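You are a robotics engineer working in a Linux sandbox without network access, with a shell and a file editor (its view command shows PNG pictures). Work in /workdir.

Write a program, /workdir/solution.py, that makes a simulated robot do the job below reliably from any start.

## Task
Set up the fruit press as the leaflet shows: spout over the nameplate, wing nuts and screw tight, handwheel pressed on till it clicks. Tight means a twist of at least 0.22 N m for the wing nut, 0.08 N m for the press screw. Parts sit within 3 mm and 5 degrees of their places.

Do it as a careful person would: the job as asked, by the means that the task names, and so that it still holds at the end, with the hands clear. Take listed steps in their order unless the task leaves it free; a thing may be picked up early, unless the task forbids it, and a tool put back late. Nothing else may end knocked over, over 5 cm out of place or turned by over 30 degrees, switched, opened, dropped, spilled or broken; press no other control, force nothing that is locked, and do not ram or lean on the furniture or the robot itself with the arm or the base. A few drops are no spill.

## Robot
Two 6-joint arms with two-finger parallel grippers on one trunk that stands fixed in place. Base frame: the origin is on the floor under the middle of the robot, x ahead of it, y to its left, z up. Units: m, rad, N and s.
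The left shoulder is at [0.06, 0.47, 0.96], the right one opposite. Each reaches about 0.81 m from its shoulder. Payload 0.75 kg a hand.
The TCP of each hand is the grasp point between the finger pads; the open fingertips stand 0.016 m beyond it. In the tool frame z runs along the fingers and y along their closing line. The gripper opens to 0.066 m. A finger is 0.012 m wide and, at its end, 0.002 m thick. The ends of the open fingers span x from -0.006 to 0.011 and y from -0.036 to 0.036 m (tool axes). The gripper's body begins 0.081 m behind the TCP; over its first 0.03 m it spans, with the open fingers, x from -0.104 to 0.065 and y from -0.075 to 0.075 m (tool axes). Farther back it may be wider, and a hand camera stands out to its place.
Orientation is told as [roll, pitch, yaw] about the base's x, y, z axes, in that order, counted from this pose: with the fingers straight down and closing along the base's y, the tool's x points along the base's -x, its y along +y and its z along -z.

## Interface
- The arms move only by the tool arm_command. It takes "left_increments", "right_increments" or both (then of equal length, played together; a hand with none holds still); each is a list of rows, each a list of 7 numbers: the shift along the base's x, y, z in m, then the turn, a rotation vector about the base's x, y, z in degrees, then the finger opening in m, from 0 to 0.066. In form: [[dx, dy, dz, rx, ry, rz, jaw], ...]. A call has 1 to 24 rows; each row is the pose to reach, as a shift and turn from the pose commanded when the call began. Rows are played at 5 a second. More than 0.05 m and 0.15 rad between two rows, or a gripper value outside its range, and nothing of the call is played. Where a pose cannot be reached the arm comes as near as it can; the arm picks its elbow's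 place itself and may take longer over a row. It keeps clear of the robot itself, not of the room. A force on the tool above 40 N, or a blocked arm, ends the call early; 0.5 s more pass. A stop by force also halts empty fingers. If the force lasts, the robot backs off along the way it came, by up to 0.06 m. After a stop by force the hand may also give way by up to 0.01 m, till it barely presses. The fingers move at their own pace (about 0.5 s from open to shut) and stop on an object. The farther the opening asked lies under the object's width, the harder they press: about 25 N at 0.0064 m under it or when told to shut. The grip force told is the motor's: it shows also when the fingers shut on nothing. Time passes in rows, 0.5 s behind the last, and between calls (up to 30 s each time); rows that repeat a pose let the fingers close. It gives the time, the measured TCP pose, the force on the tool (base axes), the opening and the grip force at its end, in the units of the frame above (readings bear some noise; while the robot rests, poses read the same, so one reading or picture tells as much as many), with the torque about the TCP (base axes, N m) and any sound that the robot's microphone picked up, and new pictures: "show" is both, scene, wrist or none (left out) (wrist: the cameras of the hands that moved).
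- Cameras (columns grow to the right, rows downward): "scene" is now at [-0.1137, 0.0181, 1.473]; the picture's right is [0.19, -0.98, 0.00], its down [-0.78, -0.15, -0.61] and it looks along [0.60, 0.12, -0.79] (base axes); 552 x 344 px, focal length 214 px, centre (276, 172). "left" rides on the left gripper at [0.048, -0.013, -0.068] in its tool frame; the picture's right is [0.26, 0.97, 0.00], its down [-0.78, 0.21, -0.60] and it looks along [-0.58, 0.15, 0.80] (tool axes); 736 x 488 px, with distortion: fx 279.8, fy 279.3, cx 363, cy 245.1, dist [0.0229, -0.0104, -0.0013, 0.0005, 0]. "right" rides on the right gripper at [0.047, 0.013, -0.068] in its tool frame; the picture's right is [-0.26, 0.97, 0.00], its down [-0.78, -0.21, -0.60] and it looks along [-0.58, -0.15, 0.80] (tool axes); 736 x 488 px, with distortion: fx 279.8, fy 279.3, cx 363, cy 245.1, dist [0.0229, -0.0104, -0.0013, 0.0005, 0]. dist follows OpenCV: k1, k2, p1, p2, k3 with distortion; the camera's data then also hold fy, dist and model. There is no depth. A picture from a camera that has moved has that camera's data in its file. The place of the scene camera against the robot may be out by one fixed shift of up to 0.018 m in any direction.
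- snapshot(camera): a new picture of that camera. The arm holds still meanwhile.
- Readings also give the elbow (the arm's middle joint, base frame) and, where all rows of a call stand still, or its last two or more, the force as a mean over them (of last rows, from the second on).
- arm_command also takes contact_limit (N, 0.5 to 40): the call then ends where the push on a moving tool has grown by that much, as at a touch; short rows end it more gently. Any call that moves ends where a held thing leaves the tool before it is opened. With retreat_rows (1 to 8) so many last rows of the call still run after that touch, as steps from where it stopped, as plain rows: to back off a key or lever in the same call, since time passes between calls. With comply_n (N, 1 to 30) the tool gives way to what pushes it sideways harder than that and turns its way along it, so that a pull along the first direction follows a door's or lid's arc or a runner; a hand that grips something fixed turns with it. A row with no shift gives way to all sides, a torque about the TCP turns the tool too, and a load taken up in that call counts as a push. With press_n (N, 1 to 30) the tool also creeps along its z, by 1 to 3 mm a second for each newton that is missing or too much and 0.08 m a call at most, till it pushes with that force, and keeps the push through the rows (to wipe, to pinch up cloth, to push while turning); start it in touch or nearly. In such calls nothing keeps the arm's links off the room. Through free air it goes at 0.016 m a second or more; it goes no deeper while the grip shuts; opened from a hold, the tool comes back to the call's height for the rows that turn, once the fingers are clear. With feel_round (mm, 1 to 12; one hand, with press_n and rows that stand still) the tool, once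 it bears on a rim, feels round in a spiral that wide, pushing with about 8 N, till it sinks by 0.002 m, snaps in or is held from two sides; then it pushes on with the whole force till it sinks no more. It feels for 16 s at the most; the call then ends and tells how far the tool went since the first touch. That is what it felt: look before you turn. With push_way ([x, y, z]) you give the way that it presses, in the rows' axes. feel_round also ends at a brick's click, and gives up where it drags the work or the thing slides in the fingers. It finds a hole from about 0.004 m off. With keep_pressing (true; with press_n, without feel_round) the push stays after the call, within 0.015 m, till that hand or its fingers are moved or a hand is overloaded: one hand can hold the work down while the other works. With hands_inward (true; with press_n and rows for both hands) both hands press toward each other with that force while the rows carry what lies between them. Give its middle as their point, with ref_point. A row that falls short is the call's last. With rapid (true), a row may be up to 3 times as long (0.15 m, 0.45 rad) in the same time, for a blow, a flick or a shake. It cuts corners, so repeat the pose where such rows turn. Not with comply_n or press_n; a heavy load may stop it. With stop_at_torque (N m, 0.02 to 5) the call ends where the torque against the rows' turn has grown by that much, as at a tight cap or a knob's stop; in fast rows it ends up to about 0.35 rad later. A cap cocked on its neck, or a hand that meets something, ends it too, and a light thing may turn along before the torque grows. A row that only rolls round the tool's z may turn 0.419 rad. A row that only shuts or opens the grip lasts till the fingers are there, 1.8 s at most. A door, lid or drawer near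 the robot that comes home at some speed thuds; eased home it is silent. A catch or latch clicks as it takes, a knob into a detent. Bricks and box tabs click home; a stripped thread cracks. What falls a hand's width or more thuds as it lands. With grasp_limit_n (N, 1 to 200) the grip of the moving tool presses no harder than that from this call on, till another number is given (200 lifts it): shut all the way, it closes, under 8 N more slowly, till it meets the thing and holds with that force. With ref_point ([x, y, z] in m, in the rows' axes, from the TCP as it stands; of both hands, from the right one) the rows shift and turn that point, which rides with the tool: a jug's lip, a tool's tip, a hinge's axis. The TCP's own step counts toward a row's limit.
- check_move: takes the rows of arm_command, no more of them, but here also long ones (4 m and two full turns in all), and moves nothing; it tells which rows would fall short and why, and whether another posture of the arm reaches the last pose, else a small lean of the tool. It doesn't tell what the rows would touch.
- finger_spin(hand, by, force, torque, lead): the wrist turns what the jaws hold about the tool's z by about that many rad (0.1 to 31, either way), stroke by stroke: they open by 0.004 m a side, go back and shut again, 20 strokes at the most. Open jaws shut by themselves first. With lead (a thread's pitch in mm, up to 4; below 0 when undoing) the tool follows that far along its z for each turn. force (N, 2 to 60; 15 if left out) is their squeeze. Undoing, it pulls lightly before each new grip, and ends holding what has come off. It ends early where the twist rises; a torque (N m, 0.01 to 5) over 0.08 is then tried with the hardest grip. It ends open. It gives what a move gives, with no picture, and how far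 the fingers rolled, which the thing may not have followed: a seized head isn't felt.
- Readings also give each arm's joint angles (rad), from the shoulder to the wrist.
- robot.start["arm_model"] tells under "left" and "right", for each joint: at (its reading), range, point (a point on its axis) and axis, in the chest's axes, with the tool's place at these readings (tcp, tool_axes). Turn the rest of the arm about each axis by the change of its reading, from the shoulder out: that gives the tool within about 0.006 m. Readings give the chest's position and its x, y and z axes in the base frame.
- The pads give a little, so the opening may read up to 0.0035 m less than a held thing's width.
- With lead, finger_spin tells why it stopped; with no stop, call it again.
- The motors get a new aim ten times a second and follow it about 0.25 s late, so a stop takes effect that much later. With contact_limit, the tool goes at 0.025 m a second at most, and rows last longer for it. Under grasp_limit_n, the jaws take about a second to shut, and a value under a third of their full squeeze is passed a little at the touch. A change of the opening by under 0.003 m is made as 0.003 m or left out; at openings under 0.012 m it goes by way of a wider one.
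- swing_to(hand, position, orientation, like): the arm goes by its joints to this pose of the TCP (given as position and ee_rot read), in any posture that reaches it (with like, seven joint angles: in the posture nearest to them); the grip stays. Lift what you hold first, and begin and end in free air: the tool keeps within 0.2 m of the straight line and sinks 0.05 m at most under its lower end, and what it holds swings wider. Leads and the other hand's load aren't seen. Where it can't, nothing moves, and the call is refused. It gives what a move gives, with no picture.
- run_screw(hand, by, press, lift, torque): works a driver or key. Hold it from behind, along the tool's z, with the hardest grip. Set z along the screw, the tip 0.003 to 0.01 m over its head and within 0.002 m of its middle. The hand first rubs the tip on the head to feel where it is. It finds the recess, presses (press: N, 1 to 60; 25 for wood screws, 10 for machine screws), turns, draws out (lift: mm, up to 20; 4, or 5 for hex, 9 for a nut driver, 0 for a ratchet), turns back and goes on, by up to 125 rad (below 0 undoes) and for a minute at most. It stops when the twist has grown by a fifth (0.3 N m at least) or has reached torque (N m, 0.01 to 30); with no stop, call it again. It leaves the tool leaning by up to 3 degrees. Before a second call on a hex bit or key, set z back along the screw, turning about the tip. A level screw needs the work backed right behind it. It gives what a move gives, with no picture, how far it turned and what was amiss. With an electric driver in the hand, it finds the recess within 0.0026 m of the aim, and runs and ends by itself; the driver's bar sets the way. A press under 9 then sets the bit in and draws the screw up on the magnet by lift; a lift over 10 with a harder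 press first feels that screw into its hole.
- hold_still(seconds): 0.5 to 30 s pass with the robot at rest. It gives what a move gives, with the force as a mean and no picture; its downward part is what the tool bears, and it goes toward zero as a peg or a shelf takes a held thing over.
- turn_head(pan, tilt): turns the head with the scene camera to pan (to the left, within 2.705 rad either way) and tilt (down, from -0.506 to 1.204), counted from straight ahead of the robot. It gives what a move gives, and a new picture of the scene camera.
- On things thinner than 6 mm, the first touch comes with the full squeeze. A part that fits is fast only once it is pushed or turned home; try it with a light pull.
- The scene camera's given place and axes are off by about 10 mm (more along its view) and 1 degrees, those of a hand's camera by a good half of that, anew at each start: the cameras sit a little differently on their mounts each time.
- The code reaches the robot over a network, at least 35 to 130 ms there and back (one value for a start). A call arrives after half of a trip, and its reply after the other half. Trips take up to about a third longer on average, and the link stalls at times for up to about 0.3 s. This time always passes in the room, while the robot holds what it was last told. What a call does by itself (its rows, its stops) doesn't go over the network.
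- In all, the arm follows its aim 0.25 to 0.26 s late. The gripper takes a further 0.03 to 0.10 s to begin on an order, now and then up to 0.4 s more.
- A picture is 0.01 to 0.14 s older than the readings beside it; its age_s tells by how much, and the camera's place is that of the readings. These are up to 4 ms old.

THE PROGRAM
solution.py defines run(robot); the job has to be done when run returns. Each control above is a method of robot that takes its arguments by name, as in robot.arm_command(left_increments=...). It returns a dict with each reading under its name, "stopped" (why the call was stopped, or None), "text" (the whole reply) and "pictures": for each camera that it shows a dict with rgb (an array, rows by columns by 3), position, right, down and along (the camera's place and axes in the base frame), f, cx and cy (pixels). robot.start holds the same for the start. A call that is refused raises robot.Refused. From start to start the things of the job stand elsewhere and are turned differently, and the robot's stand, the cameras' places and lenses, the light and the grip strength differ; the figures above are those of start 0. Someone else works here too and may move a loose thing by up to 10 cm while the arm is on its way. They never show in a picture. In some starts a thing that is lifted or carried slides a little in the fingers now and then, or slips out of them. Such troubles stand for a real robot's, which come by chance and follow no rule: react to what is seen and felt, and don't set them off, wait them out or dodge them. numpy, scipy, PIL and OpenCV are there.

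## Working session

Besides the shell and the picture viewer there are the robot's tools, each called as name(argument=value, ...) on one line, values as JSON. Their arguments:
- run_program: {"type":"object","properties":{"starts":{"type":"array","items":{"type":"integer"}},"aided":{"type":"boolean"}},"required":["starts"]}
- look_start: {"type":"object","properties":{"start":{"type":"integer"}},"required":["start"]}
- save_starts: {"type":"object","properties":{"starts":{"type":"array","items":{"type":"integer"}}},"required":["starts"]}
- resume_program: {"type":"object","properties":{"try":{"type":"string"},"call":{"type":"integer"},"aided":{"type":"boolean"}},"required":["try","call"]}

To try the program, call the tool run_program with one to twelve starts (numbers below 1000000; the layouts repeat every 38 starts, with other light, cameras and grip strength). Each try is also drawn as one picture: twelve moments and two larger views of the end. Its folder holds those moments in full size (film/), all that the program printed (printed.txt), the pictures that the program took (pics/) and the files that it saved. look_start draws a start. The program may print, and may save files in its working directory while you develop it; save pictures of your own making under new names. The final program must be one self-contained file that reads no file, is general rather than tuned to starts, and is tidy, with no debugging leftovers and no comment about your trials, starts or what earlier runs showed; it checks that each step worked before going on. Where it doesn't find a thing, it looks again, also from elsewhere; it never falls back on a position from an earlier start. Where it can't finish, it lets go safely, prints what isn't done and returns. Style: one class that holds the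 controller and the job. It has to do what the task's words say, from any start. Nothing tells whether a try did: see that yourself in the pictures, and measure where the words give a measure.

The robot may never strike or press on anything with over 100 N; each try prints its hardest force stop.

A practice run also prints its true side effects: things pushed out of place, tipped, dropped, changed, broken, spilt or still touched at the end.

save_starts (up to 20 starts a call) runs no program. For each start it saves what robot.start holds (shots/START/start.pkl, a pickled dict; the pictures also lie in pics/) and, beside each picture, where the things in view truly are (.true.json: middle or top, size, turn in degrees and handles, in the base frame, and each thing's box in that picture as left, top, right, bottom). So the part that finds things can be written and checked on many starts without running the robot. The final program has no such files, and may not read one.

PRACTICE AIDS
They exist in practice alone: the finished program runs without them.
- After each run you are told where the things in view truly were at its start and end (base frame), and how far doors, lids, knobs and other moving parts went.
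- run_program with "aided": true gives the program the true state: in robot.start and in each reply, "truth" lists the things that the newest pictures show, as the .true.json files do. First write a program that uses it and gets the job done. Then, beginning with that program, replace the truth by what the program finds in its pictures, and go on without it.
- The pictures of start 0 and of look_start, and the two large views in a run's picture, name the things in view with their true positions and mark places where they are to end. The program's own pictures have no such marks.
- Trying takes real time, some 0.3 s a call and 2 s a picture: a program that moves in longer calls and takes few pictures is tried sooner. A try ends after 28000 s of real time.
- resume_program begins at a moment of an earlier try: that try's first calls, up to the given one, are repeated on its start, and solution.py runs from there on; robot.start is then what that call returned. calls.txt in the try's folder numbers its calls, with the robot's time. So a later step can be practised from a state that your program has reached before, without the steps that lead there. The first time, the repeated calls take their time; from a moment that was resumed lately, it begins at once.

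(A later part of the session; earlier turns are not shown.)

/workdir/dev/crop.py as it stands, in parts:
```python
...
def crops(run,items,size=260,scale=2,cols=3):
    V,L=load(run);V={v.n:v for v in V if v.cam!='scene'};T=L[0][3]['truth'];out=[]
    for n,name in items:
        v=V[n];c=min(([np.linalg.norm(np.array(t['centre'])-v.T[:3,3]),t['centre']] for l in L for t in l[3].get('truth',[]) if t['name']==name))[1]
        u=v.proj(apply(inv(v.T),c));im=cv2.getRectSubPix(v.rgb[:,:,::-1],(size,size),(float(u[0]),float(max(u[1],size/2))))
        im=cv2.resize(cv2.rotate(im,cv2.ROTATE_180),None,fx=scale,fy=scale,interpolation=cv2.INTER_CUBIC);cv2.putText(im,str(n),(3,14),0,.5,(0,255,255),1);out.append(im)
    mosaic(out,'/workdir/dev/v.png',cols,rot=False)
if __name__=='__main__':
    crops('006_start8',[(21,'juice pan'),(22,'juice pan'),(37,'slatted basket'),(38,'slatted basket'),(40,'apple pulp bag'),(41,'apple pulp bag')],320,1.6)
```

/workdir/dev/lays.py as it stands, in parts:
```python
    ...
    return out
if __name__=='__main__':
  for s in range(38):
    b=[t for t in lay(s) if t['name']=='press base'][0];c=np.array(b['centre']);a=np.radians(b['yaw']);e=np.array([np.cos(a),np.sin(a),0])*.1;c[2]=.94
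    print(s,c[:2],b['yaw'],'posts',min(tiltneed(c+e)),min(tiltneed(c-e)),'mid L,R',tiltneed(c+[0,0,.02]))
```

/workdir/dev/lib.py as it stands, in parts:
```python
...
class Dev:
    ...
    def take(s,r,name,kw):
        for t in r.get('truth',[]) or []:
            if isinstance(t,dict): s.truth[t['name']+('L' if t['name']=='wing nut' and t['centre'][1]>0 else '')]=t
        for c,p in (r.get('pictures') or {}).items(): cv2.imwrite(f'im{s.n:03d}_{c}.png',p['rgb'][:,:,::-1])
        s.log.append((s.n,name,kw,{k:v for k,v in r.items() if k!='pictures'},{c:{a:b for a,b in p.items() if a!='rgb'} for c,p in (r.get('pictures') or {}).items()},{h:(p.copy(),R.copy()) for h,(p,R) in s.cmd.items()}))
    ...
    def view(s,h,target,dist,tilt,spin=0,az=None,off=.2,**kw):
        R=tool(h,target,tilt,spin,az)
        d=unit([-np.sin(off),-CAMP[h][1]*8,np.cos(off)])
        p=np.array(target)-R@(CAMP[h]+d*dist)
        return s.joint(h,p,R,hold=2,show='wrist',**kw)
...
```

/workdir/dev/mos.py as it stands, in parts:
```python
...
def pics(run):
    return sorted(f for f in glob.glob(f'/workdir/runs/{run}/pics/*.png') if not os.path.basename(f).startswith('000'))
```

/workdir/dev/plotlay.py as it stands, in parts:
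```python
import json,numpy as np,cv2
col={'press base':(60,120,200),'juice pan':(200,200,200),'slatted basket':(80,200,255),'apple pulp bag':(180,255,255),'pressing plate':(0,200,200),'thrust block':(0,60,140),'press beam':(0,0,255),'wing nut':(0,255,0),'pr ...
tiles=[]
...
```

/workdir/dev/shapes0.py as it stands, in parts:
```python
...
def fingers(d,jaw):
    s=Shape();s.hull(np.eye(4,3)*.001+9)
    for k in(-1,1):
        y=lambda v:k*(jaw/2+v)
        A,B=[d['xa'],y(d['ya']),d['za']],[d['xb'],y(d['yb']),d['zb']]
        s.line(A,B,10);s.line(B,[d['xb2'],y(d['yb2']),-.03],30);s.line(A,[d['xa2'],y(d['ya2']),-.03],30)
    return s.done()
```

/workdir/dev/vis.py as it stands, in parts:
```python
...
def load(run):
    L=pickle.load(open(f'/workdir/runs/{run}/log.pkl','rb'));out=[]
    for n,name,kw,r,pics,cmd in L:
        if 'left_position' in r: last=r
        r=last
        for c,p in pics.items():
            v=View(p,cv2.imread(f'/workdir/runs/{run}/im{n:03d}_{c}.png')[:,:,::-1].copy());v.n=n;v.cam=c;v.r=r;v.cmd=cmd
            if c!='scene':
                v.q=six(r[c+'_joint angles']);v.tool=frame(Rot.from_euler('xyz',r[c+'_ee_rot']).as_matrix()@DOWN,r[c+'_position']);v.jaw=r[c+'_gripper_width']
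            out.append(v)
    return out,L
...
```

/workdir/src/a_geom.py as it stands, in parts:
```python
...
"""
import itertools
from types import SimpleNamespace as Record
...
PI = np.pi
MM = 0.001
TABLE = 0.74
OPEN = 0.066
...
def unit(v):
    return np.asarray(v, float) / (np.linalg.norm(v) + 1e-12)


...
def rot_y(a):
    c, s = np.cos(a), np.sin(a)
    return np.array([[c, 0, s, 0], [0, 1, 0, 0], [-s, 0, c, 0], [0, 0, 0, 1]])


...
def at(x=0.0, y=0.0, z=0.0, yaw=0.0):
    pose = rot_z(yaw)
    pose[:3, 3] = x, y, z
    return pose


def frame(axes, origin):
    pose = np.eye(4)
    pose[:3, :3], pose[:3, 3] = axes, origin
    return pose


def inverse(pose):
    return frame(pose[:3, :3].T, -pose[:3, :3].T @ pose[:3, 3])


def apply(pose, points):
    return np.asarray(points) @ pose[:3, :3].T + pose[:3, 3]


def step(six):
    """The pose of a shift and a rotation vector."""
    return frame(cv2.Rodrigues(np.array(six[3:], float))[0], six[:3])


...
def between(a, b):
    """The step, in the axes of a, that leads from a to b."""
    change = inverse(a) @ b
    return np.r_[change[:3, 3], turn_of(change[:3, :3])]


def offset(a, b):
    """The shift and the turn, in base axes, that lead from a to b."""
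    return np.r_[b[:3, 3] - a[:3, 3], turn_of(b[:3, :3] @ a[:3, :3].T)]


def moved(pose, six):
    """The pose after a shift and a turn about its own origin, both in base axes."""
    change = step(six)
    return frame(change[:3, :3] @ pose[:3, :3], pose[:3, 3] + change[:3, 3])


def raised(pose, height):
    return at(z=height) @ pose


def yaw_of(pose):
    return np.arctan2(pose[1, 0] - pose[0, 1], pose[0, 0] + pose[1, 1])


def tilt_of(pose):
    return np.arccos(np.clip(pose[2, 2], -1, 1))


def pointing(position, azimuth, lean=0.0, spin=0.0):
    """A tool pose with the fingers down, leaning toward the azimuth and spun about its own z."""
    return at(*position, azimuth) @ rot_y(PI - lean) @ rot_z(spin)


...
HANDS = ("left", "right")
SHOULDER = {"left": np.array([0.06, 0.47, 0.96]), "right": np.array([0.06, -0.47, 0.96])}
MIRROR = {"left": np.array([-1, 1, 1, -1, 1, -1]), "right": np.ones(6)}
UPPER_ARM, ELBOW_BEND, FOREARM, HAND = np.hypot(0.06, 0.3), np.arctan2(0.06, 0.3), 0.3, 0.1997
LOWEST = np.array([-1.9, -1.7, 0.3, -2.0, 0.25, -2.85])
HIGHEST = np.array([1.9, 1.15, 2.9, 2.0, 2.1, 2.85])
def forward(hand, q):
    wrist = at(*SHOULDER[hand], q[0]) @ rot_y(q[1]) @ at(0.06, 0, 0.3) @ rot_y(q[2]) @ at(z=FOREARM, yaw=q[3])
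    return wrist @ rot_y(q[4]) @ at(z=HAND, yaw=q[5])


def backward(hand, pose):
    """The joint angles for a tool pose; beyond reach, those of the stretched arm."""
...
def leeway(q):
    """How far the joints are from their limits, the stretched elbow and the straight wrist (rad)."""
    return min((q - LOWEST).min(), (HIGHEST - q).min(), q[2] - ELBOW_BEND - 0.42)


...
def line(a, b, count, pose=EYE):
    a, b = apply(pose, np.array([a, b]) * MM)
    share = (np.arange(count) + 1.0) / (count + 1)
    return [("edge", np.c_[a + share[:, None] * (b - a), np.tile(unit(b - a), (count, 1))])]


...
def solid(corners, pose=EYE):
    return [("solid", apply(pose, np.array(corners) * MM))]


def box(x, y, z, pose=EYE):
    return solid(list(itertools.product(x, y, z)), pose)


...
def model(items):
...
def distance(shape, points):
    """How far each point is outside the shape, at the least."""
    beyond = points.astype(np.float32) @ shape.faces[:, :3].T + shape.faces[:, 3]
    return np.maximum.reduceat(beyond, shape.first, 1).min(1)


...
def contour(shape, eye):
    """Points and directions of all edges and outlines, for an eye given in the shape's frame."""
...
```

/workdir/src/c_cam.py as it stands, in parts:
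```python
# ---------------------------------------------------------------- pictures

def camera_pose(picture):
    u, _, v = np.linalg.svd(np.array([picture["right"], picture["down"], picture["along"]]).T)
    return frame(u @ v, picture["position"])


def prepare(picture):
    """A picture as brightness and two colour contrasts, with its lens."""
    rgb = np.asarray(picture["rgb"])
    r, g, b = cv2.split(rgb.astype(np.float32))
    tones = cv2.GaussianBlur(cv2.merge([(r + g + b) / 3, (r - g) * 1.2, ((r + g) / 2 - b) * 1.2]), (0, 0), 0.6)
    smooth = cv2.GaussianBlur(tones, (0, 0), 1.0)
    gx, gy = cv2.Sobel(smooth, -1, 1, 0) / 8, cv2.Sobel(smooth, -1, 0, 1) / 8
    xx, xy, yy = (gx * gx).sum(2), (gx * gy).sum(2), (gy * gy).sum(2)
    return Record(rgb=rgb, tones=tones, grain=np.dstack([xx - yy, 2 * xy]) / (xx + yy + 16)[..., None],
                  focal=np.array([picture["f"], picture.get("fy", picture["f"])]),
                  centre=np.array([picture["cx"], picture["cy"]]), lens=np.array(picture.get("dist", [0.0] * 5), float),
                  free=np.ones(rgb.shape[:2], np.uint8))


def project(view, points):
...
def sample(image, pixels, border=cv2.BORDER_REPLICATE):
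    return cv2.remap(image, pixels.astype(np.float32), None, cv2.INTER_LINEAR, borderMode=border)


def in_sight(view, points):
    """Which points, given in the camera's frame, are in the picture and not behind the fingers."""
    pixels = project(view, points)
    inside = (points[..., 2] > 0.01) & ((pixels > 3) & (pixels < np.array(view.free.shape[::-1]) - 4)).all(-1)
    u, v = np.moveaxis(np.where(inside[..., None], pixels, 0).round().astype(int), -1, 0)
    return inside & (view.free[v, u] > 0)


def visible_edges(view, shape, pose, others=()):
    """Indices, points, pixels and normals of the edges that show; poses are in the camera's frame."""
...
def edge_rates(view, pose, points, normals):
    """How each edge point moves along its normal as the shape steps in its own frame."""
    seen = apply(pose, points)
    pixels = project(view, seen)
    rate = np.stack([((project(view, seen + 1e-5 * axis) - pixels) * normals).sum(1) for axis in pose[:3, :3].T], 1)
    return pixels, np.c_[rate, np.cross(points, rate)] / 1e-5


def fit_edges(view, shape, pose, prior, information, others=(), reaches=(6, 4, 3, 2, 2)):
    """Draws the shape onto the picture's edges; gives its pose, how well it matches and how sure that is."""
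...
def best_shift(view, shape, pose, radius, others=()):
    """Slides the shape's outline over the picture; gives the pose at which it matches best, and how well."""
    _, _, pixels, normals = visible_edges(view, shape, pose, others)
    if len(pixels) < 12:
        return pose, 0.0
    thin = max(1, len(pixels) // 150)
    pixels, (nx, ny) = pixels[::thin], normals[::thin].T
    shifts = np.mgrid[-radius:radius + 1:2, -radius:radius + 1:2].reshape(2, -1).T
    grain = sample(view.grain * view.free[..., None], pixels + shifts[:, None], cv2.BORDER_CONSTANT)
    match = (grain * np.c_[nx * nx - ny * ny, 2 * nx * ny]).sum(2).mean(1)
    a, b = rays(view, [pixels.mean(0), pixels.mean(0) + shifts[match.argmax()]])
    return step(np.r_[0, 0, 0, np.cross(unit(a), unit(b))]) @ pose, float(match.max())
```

```bash
cd /workdir/src && python - <<'E'
s=open('c_cam.py').read()
s=s.replace('''    return Record(rgb=rgb, tones=tones, grain=np.dstack([xx - yy, 2 * xy]) / (xx + yy + 16)[..., None],
                  focal=np.array([picture["f"], picture.get("fy", picture["f"])]),
                  centre=np.array([picture["cx"], picture["cy"]]), lens=np.array(picture.get("dist", [0.0] * 5), float),
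                  free=np.ones(rgb.shape[:2], np.uint8))
''','''    return Record(rgb=rgb, tones=tones, grain=np.dstack([xx - yy, 2 * xy]) / (xx + yy + 16)[..., None],
                  focal=np.array([picture["f"], picture["fy"]]), centre=np.array([picture["cx"], picture["cy"]]),
                  lens=np.array(picture["dist"], float))
''')
s=s.replace('''    """Which points, given in the camera's frame, are in the picture and not behind the fingers."""
    pixels = project(view, points)
    inside = (points[..., 2] > 0.01) & ((pixels > 3) & (pixels < np.array(view.free.shape[::-1]) - 4)).all(-1)
    u, v = np.moveaxis(np.where(inside[..., None], pixels, 0).round().astype(int), -1, 0)
    return inside & (view.free[v, u] > 0)
''','''    """Which points, given in the camera's frame, lie within the picture."""
    pixels = project(view, points)
    return (points[..., 2] > 0.01) & ((pixels > 3) & (pixels < np.array(view.rgb.shape[1::-1]) - 4)).all(-1)
''').replace("view.grain * view.free[..., None]","view.grain")
open('c_cam.py','w').write(s)
E
cat > b_grip.py <<'E'
def finger_edges(jaw):
    """The three outline edges of each finger that the hand's camera sees."""
    items = solid(np.eye(4, 3) + 999)
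    for side in (-1, 1):
        near, far = (8.8, side * (jaw / 2 + 0.1), 17.35), (-1.15, side * (jaw / 2 - 0.3), 16.55)
        items += line(near, far, 10) + line(near, (18.5, side * (jaw / 2 + 20.2), -30), 30)
        items += line(far, (-17.3, side * (jaw / 2 + 4), -30), 30)
    return model(items)


@functools.lru_cache(None)
def gripper(jaw, whole=True):
    """The fingers at an opening in mm; the whole gripper adds the camera, the body and the wrist."""
    items = []
    for side in (-1, 1):
        corners = [(9, 0, 17.4), (9, 1, 17.4), (-1.5, -0.3, 16.8), (-1.5, 1, 16.8),
                   (22, 6.5, -60), (24.6, 33, -60), (-27.6, 6.5, -60), (-27.6, 33, -60)]
        items += solid([(x, side * (jaw / 2 + y), z) for x, y, z in corners])
    if whole:
        items += box((-30, 30), (-jaw / 2 - 36, jaw / 2 + 36), (-81, -60)) + box((30, 66), (-32, 32), (-100, -60))
        items += box((-104, 65), (-75, 75), (-150, -81)) + box((-35, 35), (-40, 40), (-235, -150))
    return model(items)


E
sed -i 's/^import itertools/import functools\nimport itertools/' a_geom.py
cat > e_ctl.py <<'E'
class FruitPress:
    """The controller of both arms, and the job."""

    def __init__(self, robot):
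        self.robot = robot
        self.reading = robot.start
        self.aim = {hand: self.measured(hand) for hand in HANDS}
        self.jaw = dict.fromkeys(HANDS, OPEN)
        self.lens = {hand: inverse(self.measured(hand)) @ camera_pose(robot.start["pictures"][hand]) for hand in HANDS}
        self.held = dict.fromkeys(HANDS)
        self.where = {}
        self.slots = {name: slice(36 + 6 * i, 42 + 6 * i) for i, name in enumerate(PARTS)}
        self.slots.update(left=slice(0, 18), right=slice(18, 36))
        self.error = {hand: np.zeros(18) for hand in HANDS}
        self.spread = np.diag(np.r_[ARM_DOUBT, ARM_DOUBT, np.ones(6 * len(PARTS))] ** 2)
        self.last_seen_from = {hand: self.measured(hand) for hand in HANDS}

    # ------------------------------------------------------------ readings and calibration

    def call(self, name, **arguments):
        reply = getattr(self.robot, name)(**arguments)
        if "left_position" in reply:
            self.reading = reply
        return reply

    def measured(self, hand):
        axes = Rotation.from_euler("xyz", self.reading[hand + "_ee_rot"]).as_matrix()
        return frame(axes, self.reading[hand + "_position"]) @ rot_y(PI)

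    def joints(self, hand):
        return np.delete(self.reading[hand + "_joint angles"], 2) * MIRROR[hand]

    def width(self, hand):
        return self.reading[hand + "_gripper_width"]

    def force(self, hand):
        return np.array(self.reading[hand + "_force"])

    def tool(self, hand, error=None):
        """Where the tool truly is.  The error holds joint offsets, the camera's seat and a passing remainder."""
        error = self.error[hand] if error is None else error
        q = self.joints(hand)
        return self.measured(hand) @ inverse(forward(hand, q)) @ forward(hand, q + error[:6]) @ step(error[12:])

    def seat(self, hand, error=None):
        """The camera in the tool's frame."""
        return self.lens[hand] @ step((self.error[hand] if error is None else error)[6:12])

    def angles_for(self, hand, pose):
        """The joint readings at which the tool truly has this pose."""
        return backward(hand, pose @ inverse(step(self.error[hand][12:]))) - self.error[hand][:6]

    def note(self, name, pose, doubt):
        """Takes a part to be at this pose, with a doubt along and about its own axes."""
        slot = self.slots[name]
        self.where[name] = pose
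        self.spread[slot, :] = self.spread[:, slot] = 0
        self.spread[slot, slot] = np.diag(np.square(doubt))

    def drift(self, hand):
        """Lets the remainder of the arm's error fade with the way gone since the last picture."""
        way = between(self.last_seen_from[hand], self.measured(hand))
        keep = 0.97 * np.exp(-np.linalg.norm(way[:3]) / 0.15 - np.linalg.norm(way[3:]) / 0.6)
        fade = np.r_[np.ones(12), np.full(6, keep)]
        slot = self.slots[hand]
        self.error[hand] = self.error[hand] * fade
        self.spread[slot, :] *= fade[:, None]
        self.spread[:, slot] *= fade
        self.spread[slot, slot] += np.diag(np.r_[np.full(6, 4e-4), np.zeros(6), ARM_DOUBT[12:]] ** 2 * (1 - keep**2))
        self.last_seen_from[hand] = self.measured(hand)

    def expect(self, hand, name):
        """A part's pose in the camera (the fingers' for None), and how that depends on the unknowns."""
        def pose_for(error):
            back = inverse(self.seat(hand, error))
            return back if name is None else back @ inverse(self.tool(hand, error)) @ self.where[name]

        pose = pose_for(self.error[hand])
        rates = np.zeros((6, len(self.spread)))
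        rates[:, self.slots[hand]] = np.array([between(pose, pose_for(self.error[hand] + 1e-5 * e))
                                               for e in np.eye(18)]).T / 1e-5
        if name is not None:
            rates[:, self.slots[name]] = np.eye(6)
        return Record(pose=pose, rates=rates, spread=rates @ self.spread @ rates.T)

    def learn(self, expected, fit):
        """Shares out among the unknowns what a fit has shown."""
        gain = self.spread @ expected.rates.T @ np.linalg.inv(expected.spread)
        change = gain @ between(expected.pose, fit.pose)
        self.spread -= gain @ (expected.spread - np.linalg.inv(fit.information)) @ gain.T
        self.spread = (self.spread + self.spread.T) / 2
        for hand in HANDS:
            self.error[hand] = self.error[hand] + change[self.slots[hand]]
        for name in self.where:
            self.where[name] = self.where[name] @ step(change[self.slots[name]])

    def find_fingers(self, hand, view):
        """Calibrates the camera's seat on the outline of the open fingers."""
        shape, expected = finger_edges(self.width(hand) / MM), self.expect(hand, None)
        _, points, _, normals = visible_edges(view, shape, expected.pose)
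        shifts = np.mgrid[-12:13, -12:13, -12:13].reshape(3, -1).T * 1.3 * MM
        grain = sample(view.grain, project(view, apply(expected.pose, points[::3] + shifts[:, None])))
        nx, ny = normals[::3].T
        start = expected.pose @ at(*shifts[(grain * np.c_[nx * nx - ny * ny, 2 * nx * ny]).sum((1, 2)).argmax()])
        fit = fit_edges(view, shape, start, expected.pose, np.linalg.inv(expected.spread))
        if fit.score > 0.85:
            self.learn(expected, fit)
        return fit.score > 0.85

    # ------------------------------------------------------------ looking

    def picture(self, hand):
        for _ in range(4):
            picture = self.call("snapshot", camera=hand)["pictures"][hand]
            if np.mean(picture["rgb"]) > 25:
                break
        self.drift(hand)
        return prepare(picture)

    def screens(self, hand, but):
        """All that may hide a part from this hand's camera, in the camera's frame."""
        back = inverse(self.seat(hand))
        world = back @ inverse(self.tool(hand))
        things = [(PARTS[name].shape, world @ pose) for name, pose in self.where.items() if name != but]
        if self.held[hand] and self.held[hand].name != but:
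            things.append((PARTS[self.held[hand].name].shape, back @ self.held[hand].pose))
        return [(gripper(round(self.width(hand) / MM), False), back)] + things

    def sight(self, hand, view, name, least=0.55):
        """Fits a part near where it is thought to be; what a good fit shows is taken over."""
        shape, expected, screens = PARTS[name].shape, self.expect(hand, name), self.screens(hand, name)
        information = np.linalg.inv(expected.spread)
        blur = 280 * np.sqrt(np.linalg.eigvalsh(expected.spread[:3, :3])[-1]) / np.linalg.norm(expected.pose[:3, 3])
        start = best_shift(view, shape, expected.pose, int(min(3 * blur, 70)), screens)[0] if blur > 1.5 else expected.pose
        fit = fit_edges(view, shape, start, expected.pose, information, screens,
                        (10, 8, 6, 4, 3, 2, 2) if blur > 8 else (5, 4, 3, 2, 2))
        surprise = between(expected.pose, fit.pose)
        fit.surprise = np.sqrt(surprise @ information @ surprise)
        fit.good = fit.score >= least and fit.count >= 25 and fit.surprise < 6
        if fit.good:
            self.learn(expected, fit)
        return fit

    # ------------------------------------------------------------ moving

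    def play(self, hand, poses, **options):
        """Plays tool poses, given as readings; tells whether all of them were played."""
        for first in range(0, len(poses), 24):
            steps = [offset(self.aim[hand], pose) for pose in poses[first:first + 24]]
            rows = [[*map(float, s[:3]), *map(float, np.degrees(s[3:])), float(self.jaw[hand])] for s in steps]
            reply = self.call("arm_command", **{hand + "_increments": rows}, **options)
            if reply["stopped"] or "out of reach" in reply["text"]:
                self.aim[hand] = self.measured(hand)
                return False
            self.aim[hand] = moved(self.aim[hand], steps[-1])
        return True

    def glide(self, hand, goal, pace=0.02, rest=1, **options):
        """Moves the tool along a straight line to a true pose."""
        start = self.aim[hand]
        way = offset(start, forward(hand, self.angles_for(hand, goal)))
        count = int(max(np.linalg.norm(way[:3]) / pace, np.linalg.norm(way[3:]) / 0.1)) + 1
        shares = [min(k / count, 1) for k in range(1, count + 1 + rest)]
        return self.play(hand, [moved(start, way * share) for share in shares], **options)

    def sweep(self, hand, postures, rest=2):
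        """Moves joint by joint through these postures."""
        poses = [self.aim[hand]]
        for a, b in zip([backward(hand, self.aim[hand])] + postures, postures):
            for share in np.linspace(0, 1, int(np.abs(b - a).max() / 0.01) + 2):
                pose = forward(hand, a + (b - a) * share)
                way = offset(poses[-1], pose)
                if np.linalg.norm(way[:3]) > 0.03 or np.linalg.norm(way[3:]) > 0.11 or share == 1:
                    poses.append(pose)
        return self.play(hand, poses[1:] + poses[-1:] * rest)

    def settle(self, hand, goal, level=0.0005, height=0.002, turn=0.01, tries=6):
        """Corrects the command till the tool rests at the goal in spite of the joints' friction."""
        for _ in range(tries):
            miss = offset(self.tool(hand), goal)
            if np.hypot(*miss[:2]) < level and abs(miss[2]) < height and np.linalg.norm(miss[3:]) < turn:
                return True
            self.nudge(hand, miss)
        return False

    def nudge(self, hand, way, **options):
        """Shifts the command, not the aim."""
        aim = self.aim[hand]
        count = int(max(np.linalg.norm(way[:3]) / 0.02, np.linalg.norm(way[3:]) / 0.1)) + 1
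        done = self.play(hand, [moved(aim, way * min(k / count, 1)) for k in range(1, count + 2)], **options)
        self.aim[hand] = self.measured(hand)
        return done

    def set_jaw(self, hand, opening, **options):
        self.jaw[hand] = opening
        return self.play(hand, [self.aim[hand]] * 2, **options)

    # ------------------------------------------------------------ keeping clear

    def obstacles(self, *but):
        clouds = [apply(pose, PARTS[name].shape.cloud) for name, pose in self.where.items() if name not in but]
        return np.vstack(clouds + [np.full((1, 3), 9.0)])

    def clearance(self, pose, jaw, points, load=None):
        """How far the gripper at this pose, with a load, keeps from these points and from the table."""
        bodies = [(gripper(round(jaw / MM)), pose)] + ([(PARTS[load.name].shape, pose @ load.pose)] if load else [])
        least = 0.05
        for shape, place in bodies:
            local = apply(inverse(place), points)
            local = local[((local > shape.corners.min(0) - least) & (local < shape.corners.max(0) + least)).all(1)]
            least = min(least, distance(shape, local).min()) if len(local) else least
        return least

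    def headroom(self, pose, jaw, load=None):
        """How far the gripper and its load are above the table, and above the robot's own platform."""
        corners = apply(pose, gripper(round(jaw / MM)).corners)
        if load:
            corners = np.vstack([corners, apply(pose @ load.pose, PARTS[load.name].shape.corners)])
        return min(corners[:, 2].min() - TABLE, np.maximum(corners[:, 0] - PLATFORM[0], corners[:, 2] - PLATFORM[1]).min())

    def travel(self, hand, goal, margin=0.025):
        """Goes to a true pose on a way that keeps clear of all known things."""
        points, load, jaw = self.obstacles(), self.held[hand], self.jaw[hand]
        start, end = backward(hand, self.aim[hand]), self.angles_for(hand, goal)

        def room(q):
            pose = forward(hand, q + self.error[hand][:6])
            return min(self.clearance(pose, jaw, points, load), self.headroom(pose, jaw, load))

        def above(q, height):
            pose = raised(forward(hand, q), height)
            return np.clip(backward(hand, pose), np.maximum(LOWEST, [-9, -9, ELBOW_BEND + 0.45, -9, -9, -9]), HIGHEST)

        ends = [(forward(hand, q)[:3, 3], min(room(q), margin) - 0.004) for q in (start, end)]

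        def clear(a, b):
            for share in np.linspace(0, 1, int(np.abs(b - a).max() / 0.04) + 3)[1:-1]:
                q = a + (b - a) * share
                spot = forward(hand, q)[:3, 3]
                if room(q) < min([margin] + [least + 0.2 * np.linalg.norm(spot - place) for place, least in ends]):
                    return False
            return True

        heights = sorted(itertools.product((0, 0.05, 0.1, 0.16, 0.24), repeat=2), key=sum)
        for rise, fall in heights:
            route = [start] + [above(q, height) for q, height in ((start, rise), (end, fall)) if height] + [end]
            if all(clear(a, b) for a, b in zip(route, route[1:])):
                break
        return self.sweep(hand, route[1:])

    def viewpoint(self, hand, target, reach, azimuth, lean, spin=0.0):
        """The tool pose that shows the target from this far, just beyond the fingertips."""
        pose = pointing((0, 0, 0), azimuth, lean, spin)
        lens = self.lens[hand][:3, 3]
        return at(*(target - apply(pose, lens + reach * unit([-0.2, -8 * lens[1], 1])))) @ pose

    def bearing(self, hand, point):
        return np.arctan2(*(point - SHOULDER[hand])[1::-1])

    def park(self, hand):
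        self.travel(hand, pointing(SHOULDER[hand] * [0, 1, 0] + [0.3, 0, 1.08], 0.0, 0.2))

E
cat > d_const.py <<'E'
PLATFORM = (0.2, 0.84)
ARM_DOUBT = np.r_[np.full(6, 0.028), 0.003, 0.003, 0.007, np.full(3, 0.005), np.full(3, 0.001), np.full(3, 0.003)]


E
cat > ../dev/harness.py <<'E'
import pickle,cv2,numpy as np,time,traceback
np.set_printoptions(precision=4,suppress=True,linewidth=170)
class Logger:
    "robot proxy: logs all calls for offline replay"
    def __init__(s,robot):
        s._r=robot;s.Refused=robot.Refused;s.start=robot.start;s.log=[];s.truth={};s._f=open('log.pkl','wb');s.n=-1;s._note('start',{},robot.start)
    def _note(s,name,kw,r):
        s.n+=1;r=dict(r);pics=r.get('pictures') or {}
        for c,p in pics.items(): cv2.imwrite(f'im{s.n:04d}_{c}.png',p['rgb'][:,:,::-1])
        r['pictures']={c:{k:v for k,v in p.items() if k!='rgb'} for c,p in pics.items()}
        pickle.dump((name,kw,r),s._f);s._f.flush()
    def __getattr__(s,name):
        def f(**kw):
            r=getattr(s._r,name)(**kw);s._note(name,kw,r);return r
        return f
def readlog(run):
    import glob
    d=glob.glob(f'/workdir/runs/{run}*')[0];L=[]
    with open(d+'/log.pkl','rb') as f:
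        try:
            while 1: L.append(pickle.load(f))
        except EOFError: pass
    return d,L
def withpics(d,L,n):
    r=dict(L[n][2]);r['pictures']={c:{**p,'rgb':cv2.imread(f'{d}/im{n:04d}_{c}.png')[:,:,::-1].copy()} for c,p in r['pictures'].items()};return r
class End(BaseException): pass
class Replay:
    Refused=RuntimeError
    def __init__(s,run,until=10**9): s.d,s.L=readlog(run);s.n=0;s.until=until;s.start=withpics(s.d,s.L,0)
    def __getattr__(s,name):
        def f(**kw):
            s.n+=1
            if s.n>=len(s.L) or s.n>s.until: raise End()
            if s.L[s.n][0]!=name: print('DIVERGED at',s.n,name,s.L[s.n][0]);raise End()
            return withpics(s.d,s.L,s.n)
        return f
NAMES={'press base':'base','juice pan':'pan','slatted basket':'basket','apple pulp bag':'bag','pressing plate':'plate','thrust block':'block','press beam':'beam','wing nut':'nut','press screw':'screw','handwheel':'wheel','screw holder':'holder'}
def mosaic(ims,out='/workdir/dev/v.png',cols=3):
    H=max(i.shape[0] for i in ims);W=max(i.shape[1] for i in ims)
    ims=[cv2.copyMakeBorder(i,0,H-i.shape[0],0,W-i.shape[1],cv2.BORDER_CONSTANT) for i in ims]
    while len(ims)%cols: ims.append(ims[0]*0)
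    cv2.imwrite(out,np.vstack([np.hstack(ims[i:i+cols]) for i in range(0,len(ims),cols)]))
def overlay(rgb,pixels,scale=2,box=None,label='',centre=None):
    im=cv2.resize(rgb[:,:,::-1],None,fx=scale,fy=scale,interpolation=cv2.INTER_CUBIC)
    for u in pixels: cv2.circle(im,tuple(((u+.5)*scale*8-4).astype(int)),7,(0,255,0),-1,cv2.LINE_AA,3)
    if box:
        c=np.array(centre)*scale if centre is not None else (pixels.min(0)+pixels.max(0))/2*scale if len(pixels) else np.array([300,200])
        im=cv2.getRectSubPix(im,box,tuple(map(float,c)))
    im=cv2.rotate(im,cv2.ROTATE_180);cv2.putText(im,str(label),(3,14),0,.5,(0,255,255),1);return im
E
cat > ../dev/core0.py <<'E'
import sys;sys.path.insert(0,'/workdir/dev')
from harness import *
for f in('src/a_geom','src/b_grip','src/c_cam','src/d_const','dev/parts0'): exec(open(f'/workdir/{f}.py').read())
import os
if os.path.exists('/workdir/dev/dims.pkl'): DIMS.update(pickle.load(open('/workdir/dev/dims.pkl','rb')))
MAKE={k:globals()[k] for k in DIMS}
PARTS={n:Record(shape=model(MAKE[n.rstrip('12')](Record(**DIMS[n.rstrip('12')])))) for n in 'base pan basket bag plate block beam nut1 nut2 screw wheel holder'.split()}
exec(open('/workdir/src/e_ctl.py').read())
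def truth_poses(s):
    from lays import lay
    out={}
    for t in lay(s%38):
        n=NAMES[t['name']];n=n if n!='nut' else 'nut2' if 'nut1' in out else 'nut1';T=at(*t['centre'][:2],TABLE,np.radians(t['yaw']))
        if n=='pan': T=T@at(0,.015)
        if n=='screw': T=at(*t['centre'],np.radians(t['yaw']))@rot_y(np.radians(79))@at(z=-.0335)
        out[n]=T
    return out
E
cd /workdir; cat > solution.py <<'E'
import sys; sys.path.insert(0,'/workdir/dev')
from core0 import *
def run(robot):
    R=Logger(robot);s=FruitPress(R);t0=time.time();idx=[]
    T=truth_poses(2)
    for n,p in T.items(): s.note(n,p,[.0005,.0005,.0002,.001,.001,.01])
    for h in HANDS: print(s.find_fingers(h,prepare(robot.start['pictures'][h])))
    for h in HANDS: s.park(h)
    for h,names in(('left','base pan plate block nut1 beam'),('right','base basket bag wheel screw nut2 holder')):
        for n in names.split():
            if n[:3]=='nut': n=[k for k in('nut1','nut2') if (T[k][1,3]>0)==(h=='left')][0]
            c=PARTS[n].shape.corners;size=np.ptp(c,axis=0).max();tg=apply(T[n],(c.min(0)+c.max(0))/2);b=s.bearing(h,tg);k=0
            for daz,lean,spin,far in((0,.5,0,1.5),(0,0,0,1),(0,.65,0,1),(1.3,.5,0,1),(-1.3,.5,0,1),(0,0,2.6,1),(0,0,-1.6,1),(.8,1.0,0,1.1),(-.8,1.0,0,1.1),(0,.6,2.7,1.3),(0,.7,1.5,1.3),(0,.3,0,1.3)):
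                P=s.viewpoint(h,tg,(.105+size*.55)*far,b+daz,lean,spin)
                if leeway(s.angles_for(h,P))<0 or s.clearance(P,OPEN,s.obstacles())<.02 or s.headroom(P,OPEN)<.015 or apply(P,gripper(66).corners)[:,1].max()>.66: continue
                s.travel(h,P);v=s.picture(h);idx.append((R.n,h,n));k+=1
                if n=='base': f=s.sight(h,v,n);print(h,round(f.score,2),f.count,round(f.surprise,1),np.degrees(s.error[h][:6]).round(2))
                if k>=7: break
            print(n,k,round(time.time()-t0))
        s.park(h)
    pickle.dump(idx,open('idx.pkl','wb'))
E
python - <<'E'
import sys; sys.path.insert(0,'/workdir/dev')
from core0 import *
for n,p in PARTS.items(): print(n,len(p.shape.cloud),len(p.shape.faces),len(p.shape.edges))
st=pickle.load(open('/workdir/shots/2/start.pkl','rb'))
s=FruitPress(Record(start=st));T=truth_poses(2)
for n,p in T.items(): s.note(n,p,[.0005,.0005,.0002,.001,.001,.01])
for h in HANDS:
    print(offset(s.measured(h),forward(h,s.joints(h))),backward(h,s.measured(h))-s.joints(h))
    t=time.time();v=prepare(st['pictures'][h]);print(s.find_fingers(h,v),s.error[h][6:12],time.time()-t)
    t=time.time();print(s.clearance(s.tool(h),OPEN,s.obstacles()),time.time()-t)
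    for n in T:
        t=time.time();f=s.sight(h,v,n,9);print(n,round(f.score,2),f.count,round(time.time()-t,2),end='; ')
E
```

```text
base 2216 282 220
pan 1593 268 216
basket 1501 96 182
bag 893 102 74
plate 816 70 118
block 374 36 90
beam 604 24 230
nut1 104 32 116
nut2 104 32 116
screw 243 94 128
wheel 521 114 114
holder 218 6 116
[-0.0005 -0.0001 -0.0001  0.0001  0.0016 -0.0013] [ 0.0004 -0.0001 -0.0001  0.0012 -0.0008 -0.0008]
True [-0.002  -0.0027  0.0094  0.001   0.0008  0.002 ] 0.12210679054260254
0.05 0.0046710968017578125
base 0.85 252 0.08; pan 0.88 75 0.03; basket 0.7 119 0.04; bag 0.0 0 0.01; plate 0.86 134 0.04; block 0.96 106 0.03; beam 0.88 115 0.04; nut1 0.81 95 0.03; nut2 0.0 0 0.0; screw 0.0 0 0.0; wheel 0.0 0 0.0; holder 0.0 0 0.0; [ 0.0002  0.0005 -0.0001 -0.0003  0.0015  0.0009] [-0.0003 -0.0026  0.0033 -0.0008 -0.002   0.0008]
True [ 0.0015  0.0006 -0.0001 -0.0046  0.0041  0.0086] 0.09105896949768066
0.05 0.0007123947143554688
base 0.8 141 0.06; pan 0.0 0 0.01; basket 0.84 184 0.05; bag 0.85 47 0.03; plate 0.0 0 0.0; block 0.0 0 0.0; beam 0.0 0 0.0; nut1 0.0 0 0.0; nut2 0.89 94 0.03; screw 0.39 116 0.03; wheel 0.87 100 0.04; holder 0.88 106 0.03; 
```

run_program(starts=[2])

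```text
start 2: the program ran to its end; ended at 396 s after 188 calls; force stops 0; side effects: none; picture: runs/010_start2/film.png
truly, at the start (base frame, m): press base middle [0.519, 0.024, 0.833], turned 106.0 degrees; juice pan middle [0.526, 0.358, 0.752], turned 165.0 degrees; slatted basket middle [0.424, -0.214, 0.775], turned 32.0 degrees; apple pulp bag middle [0.58, -0.381, 0.77], turned -79.0 degrees; pressing plate middle [0.329, 0.408, 0.763], turned 174.0 degrees; thrust block middle [0.334, 0.309, 0.753], turned -134.0 degrees; press beam middle [0.301, 0.027, 0.752], turned -89.0 degrees; wing nut middle [0.342, 0.211, 0.75], turned 28.0 degrees; wing nut middle [0.453, -0.412, 0.75], turned -7.0 degrees; press screw middle [0.296, -0.438, 0.751], turned 91.0 degrees; handwheel middle [0.296, -0.279, 0.75], turned 5.0 degrees; screw holder middle [0.396, -0.325, 0.765], turned -90.0 degrees
truly, at the end (base frame, m): press base middle [0.519, 0.024, 0.833], turned 106.0 degrees; juice pan middle [0.526, 0.358, 0.752], turned 165.0 degrees; slatted basket middle [0.424, -0.214, 0.775], turned 32.0 degrees; apple pulp bag middle [0.58, -0.381, 0.77], turned -79.0 degrees; pressing plate middle [0.329, 0.408, 0.763], turned 174.0 degrees; thrust block middle [0.334, 0.309, 0.753], turned -134.0 degrees; press beam middle [0.301, 0.027, 0.752], turned -89.0 degrees; wing nut middle [0.342, 0.211, 0.75], turned 28.0 degrees; wing nut middle [0.453, -0.412, 0.75], turned -7.0 degrees; press screw middle [0.296, -0.438, 0.751], turned 91.0 degrees; handwheel middle [0.288, -0.182, 0.75], turned 5.0 degrees; screw holder middle [0.396, -0.325, 0.765], turned -90.0 degrees
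True
True
left 0.91 401 2.0 [-0.86  0.52 -0.98  2.44  0.66  1.11]
left 0.74 328 1.7 [-0.63  0.33 -0.58  2.19  0.4   1.56]
left 0.87 281 2.5 [-0.59  0.25 -0.09  2.07 -0.24  1.77]
left 0.77 293 2.4 [-0.57  0.14  0.14  2.1  -0.45  1.56]
left 0.86 442 1.0 [-0.6   0.15  0.15  2.09 -0.45  1.59]
left 0.81 399 1.0 [-0.6   0.18  0.11  2.1  -0.42  1.61]
left 0.83 380 1.5 [-0.6   0.16  0.13  2.09 -0.45  1.65]
base 7 28
pan 7 54
plate 7 79
block 7 103
nut1 5 120
beam 7 146
right 0.77 419 1.4 [ 1.   -0.48  0.52 -0.63 -1.57  0.35]
right 0.86 302 2.9 [ 0.54 -0.65  0.98 -0.07 -1.96 -0.47]
right 0.78 345 2.4 [ 0.36 -0.7   1.05  0.14 -2.08 -0.95]
right 0.78 328 2.3 [ 0.39 -0.63  0.98  0.24 -2.02 -1.02]
right 0.89 353 1.7 [ 0.34 -0.61  0.97  0.18 -2.   -1.  ]
right 0.8 300 1.2 [ 0.33 -0.61  0.95  0.17 -2.   -0.99]
base 6 169
basket 7 195
bag 7 222
wheel 6 246
screw 6 269
nut2 7 293
holder 2 298
```

```bash
cd /workdir; cat > dev/fitdims.py <<'E'
import sys; sys.path.insert(0,'/workdir/dev')
from core0 import *
d,L=readlog('010');idx=pickle.load(open(d+'/idx.pkl','rb'));st=withpics(d,L,0)
VW=[]
for n,h,name in idx:
    r=withpics(d,L,n);rd=next(L[k][2] for k in range(n,-1,-1) if 'left_position' in L[k][2]);VW.append(Record(n=n,h=h,name=name,v=prepare(r['pictures'][h]),rd=rd))
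def ekf():
    s=FruitPress(Record(start=st));T=truth_poses(2);T['wheel']=at(.288,-.182,TABLE,.09)
    for n,p in T.items(): s.note(n,p,[.0005,.0005,.0002,.001,.001,.01] if n!='screw' else [.002]*3+[.03,.03,.1])
    for h in HANDS: s.find_fingers(h,prepare(st['pictures'][h]))
    for rep in range(2):
      for w in VW:
        s.reading=w.rd;s.drift(w.h)
        for n in dict.fromkeys(['base','pan','beam','holder',w.name]):
            if n=='base' or n==w.name or rep or w.name!='base': f=s.sight(w.h,w.v,n,.6 if n!=w.name else .35)
        w.M={n:s.expect(w.h,n).pose for n in T};w.scr={n:s.screens(w.h,n) for n in T}
    print(*[(h,np.degrees(s.error[h][:6]).round(2)) for h in HANDS]);return s
def bundle(kind,fixed,rounds=(5,4,3,3,2,2)):
    D=dict(DIMS[kind]);free=[k for k in D if k not in fixed];mk=lambda D:model_fast(MAKE[kind](Record(**D)))
    vs=[(w,n) for w in VW for n in w.M if n.rstrip('12')==kind and (w.name==n or kind=='holder' and np.linalg.norm(w.M[n][:3,3])<.25)];Ms=[w.M[n] for w,n in vs]
    info=np.diag(1/np.array([.0007]*3+[.003]*2+[.02])**2)
    for Lr in rounds:
        sh=model(MAKE[kind](Record(**D)));alt=[mk({**D,k:D[k]+.02}) for k in free];A=np.eye(len(free))/2.**2;b=np.zeros(len(free));Q=[];back=[]
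        for j,(w,n) in enumerate(vs):
            f=fit_edges(w.v,sh,Ms[j],w.M[n],info,w.scr[n],(Lr,Lr));Q.append(f.score)
            if not f.count: continue
            M=Ms[j]=f.pose;eye=inverse(M)[:3,3];P=np.nan_to_num(contour(sh,eye)[f.index,:3]);u,J=edge_rates(w.v,M,P,f.normals);r=((f.targets-u)*f.normals).sum(1)
            K=np.stack([((project(w.v,apply(M,np.nan_to_num(contour(a,eye)[f.index,:3])))-u)*f.normals).sum(1)/.02 for a in alt],1);K[np.abs(K)>100]=0
            W=f.weight;Hi=np.linalg.inv((J.T*W)@J+info);C=(K.T*W)@J;g=(J.T*W)@r-info@between(w.M[n],M)
            A+=(K.T*W)@K-C@Hi@C.T;b+=(K.T*W)@r-C@Hi@g;back.append((j,Hi,C,g))
        x=np.linalg.solve(A,b)
        for j,Hi,C,g in back: Ms[j]=Ms[j]@step(Hi@(g-C.T@x))
        for k,dx in zip(free,x): D[k]+=dx
    print(kind,np.round(Q,2),' '.join(f'{k}={D[k]:.2f}±{e*.4:.2f}' for k,e in zip(free,np.sqrt(np.diag(np.linalg.inv(A))))))
    DIMS[kind]=D;sh=model(MAKE[kind](Record(**D)))
    for n in PARTS:
        if n.rstrip('12')==kind: PARTS[n].shape=sh
    return [(w,n,M) for (w,n),M in zip(vs,Ms)]
def model_fast(items): return Record(edges=np.vstack([v for k,v in items if k=='edge']),flanks=[v for k,v in items if k=='flank'])
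FIX=dict(base='',pan='h',basket='',bag='',plate='',block='',wheel='',beam='',nut='',screw='',holder='')
if __name__=='__main__':
    out={}
    for it in range(2):
        s=ekf()
        for k in (sys.argv[1:] or FIX): out[k]=bundle(k,FIX[k].split())
    pickle.dump(DIMS,open('/workdir/dev/dims.pkl','wb'))
    pickle.dump({k:[(w.n,w.h,visible_edges(w.v,PARTS[n].shape,M,w.scr[n])[2]) for w,n,M in o] for k,o in out.items()},open('/workdir/dev/ov.pkl','wb'))
    for n,p in s.where.items(): print(n,p[:3,3],np.degrees([yaw_of(p),tilt_of(p)]).round(1))
E
time python dev/fitdims.py | tail -25
```

```text
holder [0.   1.   0.   0.99 0.   1.   0.   0.   0.   0.   1.   0.84 0.93 0.   1.   0.15 0.   0.   1.   1.   0.   0.92 0.   0.92 0.99 0.71 0.85 1.  ] a=24.90±0.02 h=49.94±0.09 r=7.42±0.02
('left', array([-0.44, -0.07,  0.46,  2.18, -0.62,  1.14])) ('right', array([ 0.17, -0.55,  0.74,  0.28, -1.84, -1.19]))
base [0.89 0.86 0.92 0.83 0.92 0.89 0.88 0.81 0.91 0.89 0.87 0.84 0.83] a=129.71±0.05 b=79.40±0.05 t=29.55±0.10 rr=3.61±0.12 pr=8.71±0.01 ph=149.54±0.09 sr=3.83±0.02 sh=183.84±0.09 fr=16.82±0.02 f1=4.81±0.06 f2=10.00±0.80 kx=53.10±0.02 kr=3.82±0.03 kh=7.81±0.23 kt=11.47±0.67 kr2=1.49±0.44
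pan [0.87 0.88 0.67 0.62 0.74 0.86 0.58] ro=70.07±0.04 ri=64.73±0.04 f=3.49±0.27 g=14.02±0.10 si=11.32±0.06 so=14.36±0.05 sh=15.79±0.15 L=99.48±0.20 kx=39.35±0.04 kr=2.48±0.05 kh=6.36±0.47 kt=9.56±0.76 kr2=1.45±0.30
basket [0.79 0.79 0.71 0.7  0.74 0.75 0.75] ri=44.14±0.03 ro=50.90±0.04 h=69.20±0.07
bag [0.4  0.28 0.35 0.21 0.24 0.27 0.46] r0=36.72±0.12 r1=38.60±0.10 r2=39.63±0.11 r3=37.45±0.12 r4=34.07±0.06 h=41.24±0.18 n=6.81±0.11 nh=50.99±0.40 tr=11.38±0.05 th=59.81±0.16
plate [0.88 0.94 0.87 0.76 0.87 0.95 0.92] r=41.91±0.05 h=11.51±0.21 br=20.55±0.03 bh=35.34±0.19 pr=4.97±0.06 p1=39.24±0.69 pr2=3.01±0.03 ph=45.67±0.20
block [0.98 0.91 0.96 0.82 0.93 0.99 0.96] r=24.71±0.04 h=23.63±0.20 dr=13.97±0.02 dh=26.19±0.19
wheel [0.   0.9  0.94 0.   0.93 0.91] ri=20.73±0.05 ro=27.90±0.04 h=14.82±0.19 hr=11.83±0.06 hh=18.35±0.19
beam [0.99 0.84 0.94 0.87 0.91 0.92 0.91] a=118.14±0.08 b=15.88±0.02 h=15.64±0.09 br=14.26±0.03 bh=23.40±0.10 bi=6.41±0.05 hr=4.60±0.03 hx=100.26±0.08
nut [0.82 0.78 0.73 0.85 0.86 0.84 0.86 0.82 0.84 0.8  0.87 0.3 ] r=9.38±0.02 h=10.56±0.08 ri=4.22±0.02 t=1.89±0.01 x0=10.58±0.51 z0=1.41±0.62 x1=20.18±0.04 z1=13.27±0.12 x2=18.88±0.06 z2=17.92±0.14 x3=15.54±0.11 z3=19.69±0.11 x4=6.69±0.13
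screw [0.13 0.07 0.18 0.18 0.1  0.19] p0=3.38±0.22 p1=2.99±0.80 pr=4.71±0.07 t0=17.99±0.80 tr=6.35±0.10 c0=37.56±0.15 c1=52.33±0.14 sr=4.66±0.06 s1=63.99±0.80 s0=3.58±0.15 L=66.73±0.14 hr=13.04±0.08
holder [0.   1.   0.   0.99 0.   1.   0.   0.   0.   0.   1.   0.84 0.93 0.   1.   0.17 0.   0.   1.   1.   0.   0.9  0.   0.94 0.99 0.73 0.87 1.  ] a=24.85±0.02 h=50.02±0.09 r=7.40±0.02
base [0.5194 0.0252 0.7399] [106.4   0.1]
pan [0.5212 0.345  0.7391] [164.9   0. ]
basket [ 0.4251 -0.2138  0.7402] [32.  0.]
bag [ 0.5797 -0.3803  0.7401] [-79.   0.]
plate [0.3288 0.4086 0.7401] [174.   0.]
block [0.3338 0.3102 0.7394] [-134.    0.]
beam [0.3017 0.0269 0.74  ] [-89.3   0.1]
nut1 [0.3423 0.2113 0.7399] [27.9  0. ]
nut2 [ 0.4541 -0.4104  0.7401] [-6.9  0. ]
screw [ 0.2966 -0.4709  0.7446] [91. 79.]
wheel [ 0.2891 -0.1818  0.7403] [5.2 0. ]
holder [ 0.3972 -0.3242  0.7399] [-89.9   0. ]
real	0m49.421s
user	0m48.965s
sys	0m0.652s
```

```bash
cd /workdir; python - <<'E'
import sys; sys.path.insert(0,'/workdir/dev')
from core0 import *
d,L=readlog('010');ov=pickle.load(open('dev/ov.pkl','rb'));ims=[]
for k,js in(('screw',(1,3)),('nut',(2,7)),('bag',(3,5)),('wheel',(2,4))):
    for j in js:
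        n,h,px=ov[k][j];im=withpics(d,L,n)['pictures'][h]['rgb'];ims.append(overlay(im,px,{'nut':4,'bag':1.8}.get(k,2.6),(400,400),f'{k}{n}'))
mosaic(ims,cols=4)
E
```

```text
(no output)
```

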